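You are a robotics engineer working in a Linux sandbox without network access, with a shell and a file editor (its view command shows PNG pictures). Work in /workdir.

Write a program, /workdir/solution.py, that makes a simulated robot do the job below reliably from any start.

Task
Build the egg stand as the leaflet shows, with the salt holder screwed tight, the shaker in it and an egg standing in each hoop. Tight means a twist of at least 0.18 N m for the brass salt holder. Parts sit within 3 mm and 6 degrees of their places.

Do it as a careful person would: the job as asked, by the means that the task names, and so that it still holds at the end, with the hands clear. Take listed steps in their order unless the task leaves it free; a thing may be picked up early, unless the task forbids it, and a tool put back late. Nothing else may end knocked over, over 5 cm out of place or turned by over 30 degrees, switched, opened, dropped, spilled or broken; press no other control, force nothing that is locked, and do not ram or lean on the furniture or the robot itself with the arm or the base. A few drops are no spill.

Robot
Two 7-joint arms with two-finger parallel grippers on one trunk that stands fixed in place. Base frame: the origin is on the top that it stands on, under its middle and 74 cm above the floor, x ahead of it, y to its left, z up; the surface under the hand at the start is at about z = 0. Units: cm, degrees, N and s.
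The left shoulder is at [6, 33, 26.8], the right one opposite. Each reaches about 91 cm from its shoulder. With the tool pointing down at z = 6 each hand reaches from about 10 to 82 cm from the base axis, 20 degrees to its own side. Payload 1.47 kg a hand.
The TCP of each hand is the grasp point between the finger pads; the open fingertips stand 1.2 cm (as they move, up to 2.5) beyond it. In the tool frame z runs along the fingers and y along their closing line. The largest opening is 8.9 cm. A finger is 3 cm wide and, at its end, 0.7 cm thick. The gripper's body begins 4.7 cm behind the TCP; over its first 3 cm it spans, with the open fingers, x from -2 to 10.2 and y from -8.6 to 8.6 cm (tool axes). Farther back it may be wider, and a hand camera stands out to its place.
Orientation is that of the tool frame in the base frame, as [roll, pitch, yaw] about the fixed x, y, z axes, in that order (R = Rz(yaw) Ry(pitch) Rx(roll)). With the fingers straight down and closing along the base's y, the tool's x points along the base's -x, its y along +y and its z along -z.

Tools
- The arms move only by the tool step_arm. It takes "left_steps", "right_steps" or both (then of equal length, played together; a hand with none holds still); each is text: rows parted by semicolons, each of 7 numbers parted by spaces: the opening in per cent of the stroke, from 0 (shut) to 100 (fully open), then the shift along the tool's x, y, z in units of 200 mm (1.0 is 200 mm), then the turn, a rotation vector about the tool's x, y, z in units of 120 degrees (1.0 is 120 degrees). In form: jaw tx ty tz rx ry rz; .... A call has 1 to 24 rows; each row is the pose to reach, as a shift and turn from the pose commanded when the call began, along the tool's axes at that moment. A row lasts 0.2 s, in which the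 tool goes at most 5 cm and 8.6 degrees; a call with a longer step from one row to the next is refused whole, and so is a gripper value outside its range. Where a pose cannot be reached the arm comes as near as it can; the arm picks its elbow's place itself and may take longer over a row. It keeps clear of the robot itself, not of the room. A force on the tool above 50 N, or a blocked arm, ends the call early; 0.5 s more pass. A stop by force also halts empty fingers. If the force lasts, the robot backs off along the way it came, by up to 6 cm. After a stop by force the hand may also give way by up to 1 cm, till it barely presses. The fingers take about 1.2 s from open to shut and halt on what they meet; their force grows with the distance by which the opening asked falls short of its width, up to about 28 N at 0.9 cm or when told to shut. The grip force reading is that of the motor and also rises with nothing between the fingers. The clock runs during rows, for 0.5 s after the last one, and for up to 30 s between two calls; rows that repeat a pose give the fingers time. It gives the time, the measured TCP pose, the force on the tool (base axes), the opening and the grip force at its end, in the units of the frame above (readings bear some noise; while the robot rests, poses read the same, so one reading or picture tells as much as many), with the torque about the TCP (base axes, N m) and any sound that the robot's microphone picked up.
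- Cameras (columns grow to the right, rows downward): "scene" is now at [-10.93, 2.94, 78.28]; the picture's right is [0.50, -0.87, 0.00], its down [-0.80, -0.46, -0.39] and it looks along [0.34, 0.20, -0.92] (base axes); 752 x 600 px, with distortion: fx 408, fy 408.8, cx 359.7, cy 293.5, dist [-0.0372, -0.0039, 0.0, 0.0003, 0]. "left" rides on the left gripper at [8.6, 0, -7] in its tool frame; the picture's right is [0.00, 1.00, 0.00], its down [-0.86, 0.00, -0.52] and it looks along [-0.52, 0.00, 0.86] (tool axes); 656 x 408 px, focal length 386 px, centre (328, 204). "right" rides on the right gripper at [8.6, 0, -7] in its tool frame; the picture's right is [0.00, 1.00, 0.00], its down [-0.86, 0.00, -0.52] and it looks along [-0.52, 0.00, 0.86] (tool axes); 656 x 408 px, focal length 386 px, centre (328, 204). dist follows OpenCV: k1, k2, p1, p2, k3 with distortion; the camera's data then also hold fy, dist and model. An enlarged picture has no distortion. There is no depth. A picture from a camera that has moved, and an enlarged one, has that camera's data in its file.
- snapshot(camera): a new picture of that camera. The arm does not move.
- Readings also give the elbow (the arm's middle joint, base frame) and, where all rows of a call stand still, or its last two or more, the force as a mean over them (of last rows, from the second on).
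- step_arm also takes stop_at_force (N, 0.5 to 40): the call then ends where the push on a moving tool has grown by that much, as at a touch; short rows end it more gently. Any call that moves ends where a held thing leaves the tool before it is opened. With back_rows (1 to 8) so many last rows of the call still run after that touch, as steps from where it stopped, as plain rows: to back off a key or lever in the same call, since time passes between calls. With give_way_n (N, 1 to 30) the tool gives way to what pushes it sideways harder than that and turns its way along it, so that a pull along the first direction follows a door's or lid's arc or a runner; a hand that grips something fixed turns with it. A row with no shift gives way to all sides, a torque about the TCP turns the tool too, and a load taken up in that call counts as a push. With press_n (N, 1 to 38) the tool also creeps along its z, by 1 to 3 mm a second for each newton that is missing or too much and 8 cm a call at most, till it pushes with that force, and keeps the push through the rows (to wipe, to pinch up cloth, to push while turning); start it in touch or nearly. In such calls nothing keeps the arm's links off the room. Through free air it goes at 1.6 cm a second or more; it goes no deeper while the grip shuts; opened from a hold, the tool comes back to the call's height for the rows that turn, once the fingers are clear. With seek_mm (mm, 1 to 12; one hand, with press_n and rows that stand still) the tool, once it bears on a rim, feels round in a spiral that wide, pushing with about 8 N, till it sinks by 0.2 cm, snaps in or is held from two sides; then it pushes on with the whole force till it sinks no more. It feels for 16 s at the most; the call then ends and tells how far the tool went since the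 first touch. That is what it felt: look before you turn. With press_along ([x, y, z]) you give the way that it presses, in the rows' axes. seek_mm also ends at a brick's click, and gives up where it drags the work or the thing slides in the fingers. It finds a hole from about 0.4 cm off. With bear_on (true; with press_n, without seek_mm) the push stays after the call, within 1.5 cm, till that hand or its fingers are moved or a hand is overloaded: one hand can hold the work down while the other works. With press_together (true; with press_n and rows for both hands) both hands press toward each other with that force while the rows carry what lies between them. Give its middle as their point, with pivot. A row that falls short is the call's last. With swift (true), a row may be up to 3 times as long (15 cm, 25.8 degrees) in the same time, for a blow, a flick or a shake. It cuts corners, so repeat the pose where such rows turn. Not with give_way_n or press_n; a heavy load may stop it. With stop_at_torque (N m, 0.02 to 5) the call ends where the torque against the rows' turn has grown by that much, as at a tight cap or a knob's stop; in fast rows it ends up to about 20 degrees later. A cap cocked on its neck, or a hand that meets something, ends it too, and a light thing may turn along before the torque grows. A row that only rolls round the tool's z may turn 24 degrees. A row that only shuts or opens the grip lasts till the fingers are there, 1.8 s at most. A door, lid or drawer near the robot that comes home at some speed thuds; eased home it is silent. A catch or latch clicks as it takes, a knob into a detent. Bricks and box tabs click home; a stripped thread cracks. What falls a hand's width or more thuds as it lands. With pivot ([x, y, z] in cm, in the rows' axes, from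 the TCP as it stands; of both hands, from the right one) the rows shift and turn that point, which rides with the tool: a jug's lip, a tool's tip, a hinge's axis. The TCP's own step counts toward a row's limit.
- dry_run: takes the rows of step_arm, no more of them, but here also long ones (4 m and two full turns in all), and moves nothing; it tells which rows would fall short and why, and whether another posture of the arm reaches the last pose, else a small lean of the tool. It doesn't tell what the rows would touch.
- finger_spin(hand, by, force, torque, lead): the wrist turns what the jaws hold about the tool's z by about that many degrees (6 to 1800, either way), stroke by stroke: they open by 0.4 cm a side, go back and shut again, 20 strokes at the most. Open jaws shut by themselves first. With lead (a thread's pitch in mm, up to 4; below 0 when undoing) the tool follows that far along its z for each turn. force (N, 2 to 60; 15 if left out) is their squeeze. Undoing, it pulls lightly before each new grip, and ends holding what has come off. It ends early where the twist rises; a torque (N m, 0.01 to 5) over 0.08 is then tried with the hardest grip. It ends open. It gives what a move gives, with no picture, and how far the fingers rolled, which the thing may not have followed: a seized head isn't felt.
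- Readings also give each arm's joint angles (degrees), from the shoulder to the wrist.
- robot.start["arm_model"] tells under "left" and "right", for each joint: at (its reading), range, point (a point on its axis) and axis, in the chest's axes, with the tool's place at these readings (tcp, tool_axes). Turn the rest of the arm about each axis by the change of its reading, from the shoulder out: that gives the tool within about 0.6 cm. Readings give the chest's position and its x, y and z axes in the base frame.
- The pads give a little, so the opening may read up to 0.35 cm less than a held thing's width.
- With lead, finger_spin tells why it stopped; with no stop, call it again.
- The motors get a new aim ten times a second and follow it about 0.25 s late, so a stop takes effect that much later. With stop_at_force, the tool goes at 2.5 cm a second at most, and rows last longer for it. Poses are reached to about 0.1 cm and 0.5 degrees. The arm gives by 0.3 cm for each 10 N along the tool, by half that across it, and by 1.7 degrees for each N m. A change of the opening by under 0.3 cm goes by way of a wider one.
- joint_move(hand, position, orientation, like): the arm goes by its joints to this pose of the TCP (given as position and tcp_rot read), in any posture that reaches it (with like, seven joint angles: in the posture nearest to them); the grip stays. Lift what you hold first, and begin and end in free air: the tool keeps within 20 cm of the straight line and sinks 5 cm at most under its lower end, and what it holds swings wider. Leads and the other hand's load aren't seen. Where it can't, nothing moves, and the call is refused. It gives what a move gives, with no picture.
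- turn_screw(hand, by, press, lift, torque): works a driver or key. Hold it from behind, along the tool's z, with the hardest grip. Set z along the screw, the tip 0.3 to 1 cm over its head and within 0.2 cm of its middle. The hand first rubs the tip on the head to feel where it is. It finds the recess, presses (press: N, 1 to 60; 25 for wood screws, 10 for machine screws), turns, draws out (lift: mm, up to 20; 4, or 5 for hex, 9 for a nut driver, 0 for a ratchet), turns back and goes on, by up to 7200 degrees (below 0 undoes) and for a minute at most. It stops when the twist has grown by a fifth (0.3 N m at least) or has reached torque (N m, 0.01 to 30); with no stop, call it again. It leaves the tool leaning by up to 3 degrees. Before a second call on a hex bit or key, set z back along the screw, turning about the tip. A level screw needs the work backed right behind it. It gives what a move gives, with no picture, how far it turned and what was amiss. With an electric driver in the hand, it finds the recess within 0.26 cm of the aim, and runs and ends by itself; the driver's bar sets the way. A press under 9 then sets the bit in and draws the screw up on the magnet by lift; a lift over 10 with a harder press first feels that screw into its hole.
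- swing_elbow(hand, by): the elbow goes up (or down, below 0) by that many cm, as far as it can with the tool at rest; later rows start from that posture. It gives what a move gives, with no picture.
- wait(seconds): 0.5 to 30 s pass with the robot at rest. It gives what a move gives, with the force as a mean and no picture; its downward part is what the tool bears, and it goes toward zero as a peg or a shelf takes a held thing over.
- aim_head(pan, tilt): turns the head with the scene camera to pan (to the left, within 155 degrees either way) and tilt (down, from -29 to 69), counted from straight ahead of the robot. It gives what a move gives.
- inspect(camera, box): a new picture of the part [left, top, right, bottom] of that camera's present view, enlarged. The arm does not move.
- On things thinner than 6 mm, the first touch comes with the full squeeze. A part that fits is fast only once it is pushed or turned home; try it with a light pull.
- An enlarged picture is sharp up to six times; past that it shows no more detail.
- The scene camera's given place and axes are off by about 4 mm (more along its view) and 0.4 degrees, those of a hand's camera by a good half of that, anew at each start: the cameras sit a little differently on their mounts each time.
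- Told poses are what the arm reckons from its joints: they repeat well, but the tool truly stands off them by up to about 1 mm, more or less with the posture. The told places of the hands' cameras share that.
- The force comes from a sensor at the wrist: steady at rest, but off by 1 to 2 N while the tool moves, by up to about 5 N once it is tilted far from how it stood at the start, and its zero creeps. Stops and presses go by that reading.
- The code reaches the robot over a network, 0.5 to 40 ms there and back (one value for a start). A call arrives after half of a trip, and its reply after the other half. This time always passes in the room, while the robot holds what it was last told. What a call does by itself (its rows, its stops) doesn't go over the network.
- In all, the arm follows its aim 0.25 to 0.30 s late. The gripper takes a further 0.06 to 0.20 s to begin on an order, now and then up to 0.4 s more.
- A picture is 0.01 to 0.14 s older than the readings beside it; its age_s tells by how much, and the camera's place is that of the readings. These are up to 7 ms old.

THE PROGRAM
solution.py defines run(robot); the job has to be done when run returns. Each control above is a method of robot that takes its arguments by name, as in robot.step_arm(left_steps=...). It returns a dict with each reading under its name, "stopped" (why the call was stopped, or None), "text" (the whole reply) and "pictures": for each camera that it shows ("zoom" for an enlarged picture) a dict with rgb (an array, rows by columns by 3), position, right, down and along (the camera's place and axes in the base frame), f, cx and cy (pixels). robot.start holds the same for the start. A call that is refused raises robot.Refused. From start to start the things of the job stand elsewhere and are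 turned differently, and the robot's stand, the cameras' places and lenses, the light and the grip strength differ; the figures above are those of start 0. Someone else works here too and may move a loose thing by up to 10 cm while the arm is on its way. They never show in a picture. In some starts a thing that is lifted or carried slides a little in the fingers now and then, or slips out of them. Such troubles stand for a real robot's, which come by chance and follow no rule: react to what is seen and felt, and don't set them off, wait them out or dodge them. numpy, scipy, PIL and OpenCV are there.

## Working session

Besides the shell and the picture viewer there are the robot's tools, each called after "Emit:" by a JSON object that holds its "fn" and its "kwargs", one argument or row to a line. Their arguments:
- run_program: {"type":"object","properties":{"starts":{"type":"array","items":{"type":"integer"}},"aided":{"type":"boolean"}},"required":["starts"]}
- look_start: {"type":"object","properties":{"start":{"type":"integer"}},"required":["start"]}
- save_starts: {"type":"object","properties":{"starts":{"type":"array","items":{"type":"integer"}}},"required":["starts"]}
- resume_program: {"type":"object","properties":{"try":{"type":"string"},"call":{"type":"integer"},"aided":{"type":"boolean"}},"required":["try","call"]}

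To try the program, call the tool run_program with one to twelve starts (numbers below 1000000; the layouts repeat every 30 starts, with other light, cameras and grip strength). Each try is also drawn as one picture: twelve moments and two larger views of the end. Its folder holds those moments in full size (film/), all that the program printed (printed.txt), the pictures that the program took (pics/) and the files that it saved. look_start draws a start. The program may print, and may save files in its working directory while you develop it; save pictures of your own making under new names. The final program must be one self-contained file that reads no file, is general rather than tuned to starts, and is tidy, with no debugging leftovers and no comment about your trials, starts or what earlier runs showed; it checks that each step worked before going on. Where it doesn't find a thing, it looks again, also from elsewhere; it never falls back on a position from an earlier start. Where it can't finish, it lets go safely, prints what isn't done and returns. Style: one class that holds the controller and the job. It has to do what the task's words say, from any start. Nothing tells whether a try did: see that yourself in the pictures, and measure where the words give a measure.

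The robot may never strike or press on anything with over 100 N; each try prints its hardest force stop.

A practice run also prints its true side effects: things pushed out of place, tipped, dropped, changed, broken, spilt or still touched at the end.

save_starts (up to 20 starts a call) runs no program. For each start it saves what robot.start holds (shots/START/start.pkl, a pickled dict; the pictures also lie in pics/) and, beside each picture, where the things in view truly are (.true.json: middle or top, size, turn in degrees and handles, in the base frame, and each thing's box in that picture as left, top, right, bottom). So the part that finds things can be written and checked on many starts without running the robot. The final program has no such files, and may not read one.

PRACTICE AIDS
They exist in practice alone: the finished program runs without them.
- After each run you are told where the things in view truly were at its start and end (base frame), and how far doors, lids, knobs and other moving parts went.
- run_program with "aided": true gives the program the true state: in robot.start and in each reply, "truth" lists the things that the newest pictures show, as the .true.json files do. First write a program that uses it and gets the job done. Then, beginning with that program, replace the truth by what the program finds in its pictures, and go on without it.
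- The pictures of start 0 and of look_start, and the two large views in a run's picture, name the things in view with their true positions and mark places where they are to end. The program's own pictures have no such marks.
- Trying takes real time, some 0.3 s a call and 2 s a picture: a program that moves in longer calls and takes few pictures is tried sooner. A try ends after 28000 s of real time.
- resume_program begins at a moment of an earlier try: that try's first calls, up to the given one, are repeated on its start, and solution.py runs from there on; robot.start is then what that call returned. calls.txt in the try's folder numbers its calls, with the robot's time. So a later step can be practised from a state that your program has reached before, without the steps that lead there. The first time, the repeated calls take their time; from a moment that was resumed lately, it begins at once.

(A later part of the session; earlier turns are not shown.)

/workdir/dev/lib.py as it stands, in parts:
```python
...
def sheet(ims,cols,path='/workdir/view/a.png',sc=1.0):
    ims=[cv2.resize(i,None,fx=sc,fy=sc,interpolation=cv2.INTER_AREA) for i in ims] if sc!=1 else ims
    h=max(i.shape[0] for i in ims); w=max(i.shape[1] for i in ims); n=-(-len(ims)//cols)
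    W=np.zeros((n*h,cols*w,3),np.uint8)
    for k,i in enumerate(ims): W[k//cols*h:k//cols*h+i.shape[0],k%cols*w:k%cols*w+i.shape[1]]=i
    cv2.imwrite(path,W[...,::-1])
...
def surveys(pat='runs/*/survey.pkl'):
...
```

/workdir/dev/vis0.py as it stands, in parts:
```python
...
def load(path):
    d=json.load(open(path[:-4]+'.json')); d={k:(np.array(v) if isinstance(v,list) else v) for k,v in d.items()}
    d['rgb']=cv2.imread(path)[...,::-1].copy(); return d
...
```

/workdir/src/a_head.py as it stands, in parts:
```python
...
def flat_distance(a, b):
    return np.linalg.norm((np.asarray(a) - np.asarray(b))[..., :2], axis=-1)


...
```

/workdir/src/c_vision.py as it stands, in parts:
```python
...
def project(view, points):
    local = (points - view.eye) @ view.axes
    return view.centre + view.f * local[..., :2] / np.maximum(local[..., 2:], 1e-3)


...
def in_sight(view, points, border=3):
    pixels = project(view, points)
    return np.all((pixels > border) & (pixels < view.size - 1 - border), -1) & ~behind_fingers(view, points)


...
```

```bash
cd /workdir && cat dev/lib.py dev/collect.py dev/t6.py dev/mont.py; ls runs | head -50
```

```text
import glob,json,sys,pickle,os
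src=''.join(open(f).read() for f in sorted(glob.glob('/workdir/src/[a-e]_*.py')))
exec(compile(src,'lib_src','exec'))
np.set_printoptions(precision=3,suppress=True,linewidth=170)
def loadpic(path):
    d=json.load(open(path[:-4]+'.json')); d={k:(np.array(v) if isinstance(v,list) else v) for k,v in d.items()}
    d['rgb']=cv2.imread(path)[...,::-1].copy(); return d
def loadview(path,width=8.89,mount=np.zeros(6)):
    p=loadpic(path); A=np.stack([p[k] for k in ('right','down','along')],1); R=Rotation.from_matrix(A@CAMERA_AXES.T).as_matrix()
    return make_view(p,p['position']-R@CAMERA_PLACE,R,width,mount)
def draw(view,items,img=None,spacing=5):
    im=(255*(view.rgb/255)**0.75).astype(np.uint8).copy() if img is None else img
    for bodies,o,A in items:
        e=visible_edges(view,bodies,o,A,spacing)
        for u,v in e.pixels: cv2.circle(im,(int(round(u*8)),int(round(v*8))),6,(0,255,0),-1,cv2.LINE_AA,3)
    return im
def sheet(ims,cols,path='/workdir/view/a.png',sc=1.0):
    ims=[cv2.resize(i,None,fx=sc,fy=sc,interpolation=cv2.INTER_AREA) for i in ims] if sc!=1 else ims
    h=max(i.shape[0] for i in ims); w=max(i.shape[1] for i in ims); n=-(-len(ims)//cols)
    W=np.zeros((n*h,cols*w,3),np.uint8)
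    for k,i in enumerate(ims): W[k//cols*h:k//cols*h+i.shape[0],k%cols*w:k%cols*w+i.shape[1]]=i
    cv2.imwrite(path,W[...,::-1])
NAMES={'egg stand foot':'foot','short brass stem':'brass stem','egg carrier':'carrier','long black stem':'black stem','brass salt holder':'holder','blue salt shaker':'shaker','boiled egg':'egg'}
def surveys(pat='runs/*/survey.pkl'):
    for f in sorted(glob.glob('/workdir/'+pat)):
        d=pickle.load(open(f,'rb')); s=int(f.split('start')[-1].split('/')[0]); T=[]
        for t in d['truth']:
            if not any(u['name']==t['name'] and flat_distance(u['centre'],t['centre'])<1 for u in T): T.append(t)
        vs=[]
        for v in d['views']:
            w=make_view(v['pic'],np.array(v['tcp']),Rotation.from_euler('xyz',v['rot'],degrees=True).as_matrix(),8.89,np.zeros(6)); w.hand=v['hand']; w.q=v['q']; vs.append(w)
        yield s,vs,T,d
import pickle,time
SURVEY=[('left',(42,48),-90),('left',(12,60),-90),('left',(42,18),-90),('left',(18,14),-60),('right',(18,-12),60),('right',(42,-6),90),('right',(40,-36),90)]
def run(robot):
    st=robot.start; ch={h:arm_chain(st['arm_model'][h],np.array(st['chest position'])) for h in HANDS}
    last=dict(st); out=[]; truth={}
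    def note(r):
        for t in r.get('truth') or []: truth[(t['name'],tuple(t['centre']))]=t
    def jm(h,p,R):
        for sw in (0,30,-30,60,-60):
            q,ok=postures_for(ch[h],np.array([p],float),R[None],sw)
            try:
                r=robot.joint_move(hand=h,position=[float(v) for v in p],orientation=[float(v) for v in Rotation.from_matrix(R).as_euler('xyz',degrees=True)],like=[float(v) for v in q[0]])
                last.update(r)
                if sw or r['stopped']: print('sw',sw,r['stopped'])
                return True
            except robot.Refused as e: print('refused',h,p,np.round(q[0]),e)
    def rise(h):
        z=last[h+'_position'][2]; n=int((40-z)/4)+1
        last.update(robot.step_arm(**{h+'_steps':'; '.join(f'100 0 0 {-(40-z)*i/n/20:.4f} 0 0 0' for i in range(1,n+1))}))
    def park(h): jm(h,(21,SIDE[h]*75,40),tool_axes(SIDE[h]*-20))
    note(st)
    if 'head pan, tilt' not in st:
        sc=st['pictures']['scene']; v=np.array([0,0,12])-sc['position']; d=v@sc['along']; u,w=sc['cx']+sc['f']*v@sc['right']/d,sc['cy']+sc['f']*v@sc['down']/d
        try: robot.inspect(camera='scene',box=[int(u-62),int(w-50),int(u+62),int(w+50)])
        except robot.Refused: pass
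    rise('left'); rise('right'); park('right')
    for k,(h,c,yaw) in enumerate(SURVEY):
        if k==4: park('left')
        R=tool_axes(yaw,31); p=np.array([*c,47.])-R@CAMERA_PLACE
        if not jm(h,p,R): continue
        r=robot.snapshot(camera=h); note(r)
        out.append(dict(hand=h,pic=r['pictures'][h],tcp=last[h+'_position'],rot=last[h+'_tcp_rot'],q={a:last[a+'_joint angles'] for a in HANDS},truth=r.get('truth')))
    pickle.dump(dict(views=out,truth=list(truth.values()),model=st['arm_model']),open('survey.pkl','wb'))
exec(open('dev/lib.py').read())
import time
only=[int(a) for a in sys.argv[1:]]
for s,vs,T,d in surveys():
    if only and s not in only: continue
    t0=time.time()
    for h in HANDS:
        w=table_colour([v for v in vs if v.hand==h])
        for v in vs:
            if v.hand==h: paint(v,w)
    foot=find_things(vs,['foot'],None)[0]; lf=find_leaflet(vs,foot.origin); t1=time.time()
    L=[t for t in T if t['name']=='egg stand leaflet'][0]; o=np.array([*L['centre'][:2],0])-9.65*heading(L['yaw']+90.)
    th=find_things(vs,list(PARTS),lf); out=[]; bad=[]; hit=[]
    for x in th:
        m=[t for t in T if NAMES.get(t['name'])==x.kind and flat_distance(t['centre'],middle_of(x))<1.5]
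        if m:
            hit.append(m[0]); e=flat_distance(m[0]['centre'],middle_of(x))
            out.append(f"{x.kind[:5]}{x.score:.2f}"+(f"(e{e:.1f})" if e>0.5 else '')+(f"(T{tilt_of(x):.0f}/{m[0]['tilt']})" if abs(tilt_of(x)-m[0]['tilt'])>10 else ''))
        else: bad.append(f"{x.kind}{x.score:.2f}@{middle_of(x)[0]:.0f},{middle_of(x)[1]:.0f}n{x.sightings}")
    miss=[(t['name'],t['centre']) for t in T if t['name'] in NAMES and not any(t is u for u in hit)]
    print(s,'lf',np.round((lf.origin-o)[:2],1),f'{t1-t0:.0f}+{time.time()-t1:.0f}s',' '.join(out),'\n    FALSE',bad,'MISS',miss)
import sys
from PIL import Image
out=sys.argv[1]; cols=int(sys.argv[2]); sc=float(sys.argv[3]); fs=sys.argv[4:]
ims=[Image.open(f).convert('RGB') for f in fs]
ims=[i.resize((int(i.width*sc),int(i.height*sc)),Image.LANCZOS) if sc!=1 else i for i in ims]
w=max(i.width for i in ims);h=max(i.height for i in ims)
W=Image.new('RGB',(w*cols,h*((len(ims)+cols-1)//cols)))
for k,i in enumerate(ims): W.paste(i,((k%cols)*w,(k//cols)*h))
W.save(out)
003_start7
004_start11
005_start11
006_start11
007_start17
007_start4
008_start30
008_start31
008_start32
008_start33
008_start35
008_start36
008_start37
008_start38
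008_start39
008_start40
008_start41
008_start42
```

View /workdir/start0/pics/000_scene.png

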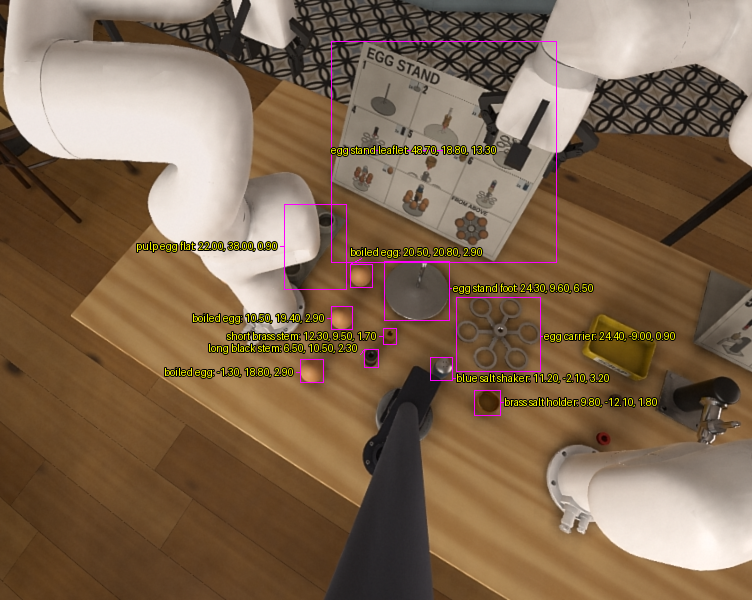

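```bash
cd /workdir && cat dev/base.py dev/kin.py; ls runs/005_start11/pics runs/006_start11/pics; python3 - <<'E'
import pickle
d=pickle.load(open('runs/008_start30/survey.pkl','rb'))
for t in d['truth'][:40]: print(t)
E
```

```text
import math, time, pickle
import numpy as np
from scipy.spatial.transform import Rotation as Rot
SH={'left':np.array([6,33.]),'right':np.array([6,-33.])}
def Rz(a): return Rot.from_euler('z',a,degrees=True).as_matrix()
def Ry(a): return Rot.from_euler('y',a,degrees=True).as_matrix()
R0=np.diag([-1.,1,-1])
def tool(yaw,tilt=0): # tilt>0: fingers point back toward the camera side (camera looks more steeply down)
    return Rz(yaw)@Ry(tilt)@R0
class Dev:
    def __init__(s,robot):
        s.r=robot; s.last=dict(robot.start); s.jaw={'left':100,'right':100}
    def upd(s,r):
        s.last.update(r); return r
    def pose(s,h):
        return np.array(s.last[h+'_position']),Rot.from_euler('xyz',s.last[h+'_tcp_rot'],degrees=True).as_matrix()
    def rows(s,h,way,jaw,step=4.5,turn=8):
        p0,Rr=s.pose(h); out=[]; p,R=p0,Rr
        for (p1,R1) in way:
            p1=np.array(p1,float); rv=Rot.from_matrix(R.T@R1).as_rotvec()
            n=max(1,math.ceil(np.linalg.norm(p1-p)/step),math.ceil(np.degrees(np.linalg.norm(rv))/turn))
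            for i in range(1,n+1):
                out.append((p+(p1-p)*i/n,R@Rot.from_rotvec(rv*i/n).as_matrix()))
            p,R=p1,R1
        return out
    def text(s,h,poses,jaw):
        p0,Rr=s.pose(h); L=[]
        for p,R in poses:
            t=Rr.T@(p-p0)/20; rv=np.degrees(Rot.from_matrix(Rr.T@R).as_rotvec())/120
            L.append(' '.join(f'{v:.5f}' for v in [jaw,*t,*rv]))
        return '; '.join(L)
    def go(s,h,way,jaw=None,step=4.5,turn=8,hold=0,**kw):
        if jaw is not None: s.jaw[h]=jaw
        poses=s.rows(h,way,s.jaw[h],step,turn); poses+=[poses[-1]]*hold
        while poses:
            r=s.upd(s.r.step_arm(**{h+'_steps':s.text(h,poses[:20],s.jaw[h])},**kw)); poses=poses[20:]
            if r['stopped']: print('STOP',r['stopped']); break
        return r
    def true(s,name):
        return [t for t in s.r.start['truth'] if t['name']==name]
def look_pose(target,yaw,elev,dist):
    R=tool(yaw,elev-58.9)
    along=R@np.array([-0.5165,0,0.8563])
    cam=np.array(target)-along*dist
    return cam-R@np.array([8.6,0,-7]),R
def wrap(a): return (a+180)%360-180
def az(h,p):
    v=np.array(p[:2])-SH[h]; return math.degrees(math.atan2(v[1],v[0]))
def yaw_tilt(R):
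    y=R[:,1]; yaw=math.degrees(math.atan2(-y[0],y[1])); M=Rz(-yaw)@R@R0.T
    return yaw, math.degrees(math.atan2(M[0,2],M[0,0]))
def fly(d,h,p,R,jaw=None,zsafe=30):
    p0,Ra=d.pose(h); y0,t0=yaw_tilt(Ra); y1,t1=yaw_tilt(R); p=np.array(p,float)
    w0=p0-Ra[:,2]*22; w1=p-R[:,2]*22
    q0=d.last[h+'_joint angles'][6]*(1 if h=='left' else -1); q1=wrap(y1-az(h,w1)+180)
    want=wrap(az(h,w1)-az(h,w0))+q1-q0; dy=wrap(y1-y0); dy+=360*round((want-dy)/360)
    a=p0.copy(); a[2]=max(a[2],zsafe); b=p.copy(); b[2]=max(b[2],zsafe)
    way=[(a,Ra)]; n=max(1,int(abs(dy)/8)+1,int(np.linalg.norm(b-a)/4.5)+1)
    for i in range(1,n+1): way.append((a+(b-a)*i/n,tool(y0+dy*i/n,t0+(t1-t0)*i/n)))
    way.append((p,R))
    r=d.go(h,way,jaw)
    pp,RR=d.pose(h); print('fly',h,np.round(p,1),round(y1),round(t1),'err',np.round(pp-p,2),round(np.degrees(Rot.from_matrix(RR.T@R).magnitude()),1),r[h+'_joint angles'],r[h+'_elbow'])
    return r
def project(pic,P):
    v=np.asarray(P,float)-pic['position']; z=v@pic['along']
    return np.stack([pic['cx']+pic['f']*(v@pic['right'])/z,pic['cy']+pic['f']*(v@pic['down'])/z],-1)
def campose(d,h):
    p,R=d.pose(h)
    return dict(position=p+R@[8.6,0,-7],right=R[:,1],down=R@[-0.8563,0,-0.5165],along=R@[-0.5165,0,0.8563],f=385.8,cx=328,cy=204)
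def zoom(d,h,P,rad):
    c=campose(d,h); u,v=project(c,P); s=rad*c['f']/((np.array(P)-c['position'])@c['along'])
    return d.r.inspect(camera=h,box=[int(max(0,u-s*1.6)),int(max(0,v-s)),int(min(656,u+s*1.6)),int(min(408,v+s))])
class Kin:
    def __init__(s,model,chest):
        s.at=np.array(model['at']); s.lo,s.hi=np.array(model['range']).T
        s.pt=np.array(model['point'])+chest; ax=np.array(model['axis']); s.ax=ax/np.linalg.norm(ax,axis=1)[:,None]
        s.tcp=np.array(model['tcp'])+chest; s.R=Rot.from_matrix(np.array(model['tool_axes']).T).as_matrix()
        s.K=np.array([np.cross(np.eye(3),a) for a in s.ax])
    def fk(s,q):
        q=np.atleast_2d(q); d=np.radians(q-s.at); n=len(q)
        R=np.tile(np.eye(3),(n,1,1)); t=np.zeros((n,3)); P=[];A=[]
        for j in range(7):
            p=R@s.pt[j]+t; P.append(p); A.append(R@s.ax[j])
            K=s.K[j]; R=R@(np.eye(3)+np.sin(d[:,j,None,None])*K+(1-np.cos(d[:,j,None,None]))*(K@K))
            t=p-R@s.pt[j]
        return R@s.tcp+t,R@s.R,np.stack(P,1),np.stack(A,1)
    def ik(s,p,R,q,it=40):
        q=np.array(np.atleast_2d(q),float); free=[0,1,3,4,5,6]
        for i in range(it):
            pp,RR,P,A=s.fk(q)
            e=np.concatenate([p-pp,20*Rot.from_matrix(R@RR.transpose(0,2,1)).as_rotvec()],1)
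            J=np.concatenate([np.cross(A,pp[:,None]-P),20*A],2)[:,free]
            dq=np.linalg.solve(J@J.transpose(0,2,1)+np.eye(6)*2,J@e[...,None])[...,0]
            dq*=np.minimum(1,0.4/np.abs(dq).max(1).clip(1e-9))[:,None]
            q[:,free]+=np.degrees(dq); q[:,6]=wrap(q[:,6])
        return q,np.linalg.norm(e,axis=1)
def jm(d,h,p,R,j3=0,like=None):
    k=Kin(d.r.start['arm_model'][h],np.array(d.r.start['chest position'])); sg=-1 if h=='left' else 1
    w=np.array(p)-R[:,2]*24.7; a=az(h,w); y,t=yaw_tilt(R)
    q,e=k.ik(np.array(p,float),R,[sg*a-j3,0,j3,110,0,70,-sg*wrap(y-a+180)])
    t0=time.time(); T0=d.last['time']
    try: r=d.upd(d.r.joint_move(hand=h,position=[float(v) for v in p],orientation=[float(v) for v in Rot.from_matrix(R).as_euler('xyz',degrees=True)],like=[float(v) for v in q[0]]))
    except d.r.Refused as ex: print('refused',np.round(q[0]),e,ex); return None
    print('jm',h,np.round(p,1),'want',np.round(q[0],1),np.round(e,2),'got',r[h+'_joint angles'],'pos',r[h+'_position'],r[h+'_tcp_rot'],'dt',round(r['time']-T0,1),round(time.time()-t0,1),r['stopped'])
    return r
runs/005_start11/pics:
000_left.json
000_left.png
000_right.json
000_right.png
000_scene.json
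000_scene.png
005_zoom.json
005_zoom.png
007_zoom.json
007_zoom.png
011_zoom.json
011_zoom.png
014_zoom.json
014_zoom.png
016_zoom.json
016_zoom.png
019_zoom.json
019_zoom.png
024_zoom.json
024_zoom.png
027_zoom.json
027_zoom.png
032_zoom.json
032_zoom.png
035_zoom.json
035_zoom.png
037_zoom.json
037_zoom.png
040_zoom.json
040_zoom.png
044_zoom.json
044_zoom.png
047_zoom.json
047_zoom.png
049_zoom.json
049_zoom.png
052_zoom.json
052_zoom.png

runs/006_start11/pics:
000_left.json
000_left.png
000_right.json
000_right.png
000_scene.json
000_scene.png
010_zoom.json
010_zoom.png
012_zoom.json
012_zoom.png
015_zoom.json
015_zoom.png
017_zoom.json
017_zoom.png
021_zoom.json
021_zoom.png
023_zoom.json
023_zoom.png
026_zoom.json
026_zoom.png
028_zoom.json
028_zoom.png
029_scene.json
029_scene.png
033_right.json
033_right.png
035_right.json
035_right.png
037_right.json
037_right.png
040_right.json
040_right.png
042_right.json
042_right.png
044_right.json
044_right.png
{'name': 'egg stand foot', 'centre': [24.3, 9.6, 6.5], 'size': [13.5, 13.5, 12.9], 'yaw': -88.0, 'tilt': 0, 'foot_top_z': [0.0, 12.9]}
{'name': 'short brass stem', 'centre': [12.3, 9.5, 1.7], 'size': [2.3, 2.3, 3.4], 'yaw': -12.0, 'tilt': 0, 'foot_top_z': [0.0, 3.4]}
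{'name': 'egg carrier', 'centre': [24.4, -9.0, 0.9], 'size': [16.9, 15.2, 1.8], 'yaw': 178.0, 'tilt': 0, 'foot_top_z': [0.0, 1.8]}
{'name': 'long black stem', 'centre': [6.5, 10.5, 2.3], 'size': [2.3, 2.3, 4.6], 'yaw': -70.0, 'tilt': 0, 'foot_top_z': [0.0, 4.6]}
{'name': 'blue salt shaker', 'centre': [11.2, -2.1, 3.2], 'size': [3.2, 3.2, 6.3], 'yaw': -179.0, 'tilt': 0, 'foot_top_z': [0.0, 6.3]}
{'name': 'boiled egg', 'centre': [20.4, 20.8, 2.9], 'size': [4.4, 4.4, 5.7], 'yaw': 166.0, 'tilt': 0, 'foot_top_z': [0.0, 5.7]}
{'name': 'boiled egg', 'centre': [-1.3, 18.8, 2.9], 'size': [4.4, 4.4, 5.7], 'yaw': 107.0, 'tilt': 0, 'foot_top_z': [0.0, 5.7]}
{'name': 'boiled egg', 'centre': [10.5, 19.4, 2.9], 'size': [4.4, 4.4, 5.7], 'yaw': 129.0, 'tilt': 0, 'foot_top_z': [0.0, 5.7]}
{'name': 'brass salt holder', 'centre': [9.8, -12.1, 1.8], 'size': [4.1, 4.1, 3.6], 'yaw': -61.0, 'tilt': 0, 'foot_top_z': [0.0, 3.6]}
{'name': 'egg stand leaflet', 'centre': [48.7, 18.8, 13.3], 'size': [42.0, 19.3, 26.5], 'yaw': -91.0, 'tilt': 0, 'foot_top_z': [0.0, 26.5]}
{'name': 'pulp egg flat', 'centre': [22.0, 38.0, 0.9], 'size': [13.6, 20.0, 1.8], 'yaw': -90.0, 'tilt': 0, 'foot_top_z': [0.0, 1.8]}
{'name': 'boiled egg', 'centre': [24.6, 50.9, 2.9], 'size': [4.4, 4.4, 5.7], 'yaw': -1.0, 'tilt': 0, 'foot_top_z': [0.0, 5.7]}
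{'name': 'boiled egg', 'centre': [10.6, 52.2, 2.9], 'size': [4.4, 4.4, 5.7], 'yaw': -107.0, 'tilt': 0, 'foot_top_z': [0.0, 5.7]}
{'name': 'boiled egg', 'centre': [7.2, 44.8, 2.9], 'size': [4.4, 4.4, 5.7], 'yaw': -36.0, 'tilt': 0, 'foot_top_z': [0.0, 5.7]}
{'name': 'beer tap leaflet', 'centre': [51.9, -66.0, 13.3], 'size': [42.0, 19.3, 26.5], 'yaw': -90.0, 'tilt': 0, 'foot_top_z': [0.0, 26.5]}
{'name': 'yellow scrap tray', 'centre': [33.0, -31.0, 1.3], 'size': [12.0, 9.0, 2.6], 'yaw': -90.0, 'tilt': 0, 'foot_top_z': [0.0, 2.6]}
{'name': 'worn brown seal', 'centre': [23.0, -34.0, 0.4], 'size': [2.2, 2.2, 0.8], 'yaw': -90.0, 'tilt': 0, 'foot_top_z': [0.0, 0.8]}
{'name': 'new red seal', 'centre': [15.0, -34.0, 0.4], 'size': [2.2, 2.2, 0.8], 'yaw': -90.0, 'tilt': 0, 'foot_top_z': [0.0, 0.8]}
```

```bash
cd /workdir && rm -f view/a.png && cat > /tmp/q.py <<'E'
exec(open('dev/lib.py').read())
ims=[]
for s,vs,T,d in surveys():
    fl=[t for t in T if 'flat' in t['name']][0]
    for t in T:
        if t['name']=='boiled egg':
            dx,dy=np.abs(np.array(t['centre'][:2])-fl['centre'][:2])
            if t['tilt']>0 or (dx<12.5 and dy<9.3):
                print(s,t['centre'],t['tilt'],t['yaw'],t['foot_top_z'],'flat',fl['centre'],round(dx,1),round(dy,1))
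                if len(ims)<6 and (t['tilt']>0 or (dx<10 and dy<6.8)):
                    v=min(vs,key=lambda v:flat_distance(v.eye,t['centre'])+(0 if in_sight(v,np.array([t['centre']]),60)[0] else 99)); u,w=project(v,np.array(t['centre'])).astype(int)
                    im=(255*(v.rgb/255)**0.7).astype(np.uint8); im=np.pad(im,((100,100),(100,100),(0,0)))[w:w+200,u:u+200]
                    ims.append(cv2.resize(im,None,fx=2,fy=2,interpolation=cv2.INTER_CUBIC))
sheet(ims,3)
E
python3 /tmp/q.py; ls runs/008_start3[0-9]/pics/*zoom.png runs/008_start4*/pics/*zoom.png
```

```text
35 [57.8, 40.8, 2.2] 93 -52.0 [-0.8, 5.2] flat [33.2, 22.8, 0.9] 24.6 18.0
37 [35.7, 34.0, 3.0] 40 4.0 [-1.1, 7.1] flat [32.1, 33.1, 0.9] 3.6 0.9
39 [25.8, 31.6, 3.2] 0 -149.0 [0.4, 6.1] flat [23.1, 31.8, 0.9] 2.7 0.2
runs/008_start35/pics/001_zoom.png
runs/008_start36/pics/001_zoom.png
runs/008_start39/pics/001_zoom.pngls: cannot access 'runs/008_start4*/pics/*zoom.png': No such file or directory
```

```bash
cd /workdir && cp view/a.png /tmp/eggs.png && python3 dev/mont.py /tmp/m.png 3 0.62 runs/008_start3[569]/pics/001_zoom.png && python3 dev/mont.py view/a.png 1 1 /tmp/eggs.png /tmp/m.png
```

```text
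(no output)
```

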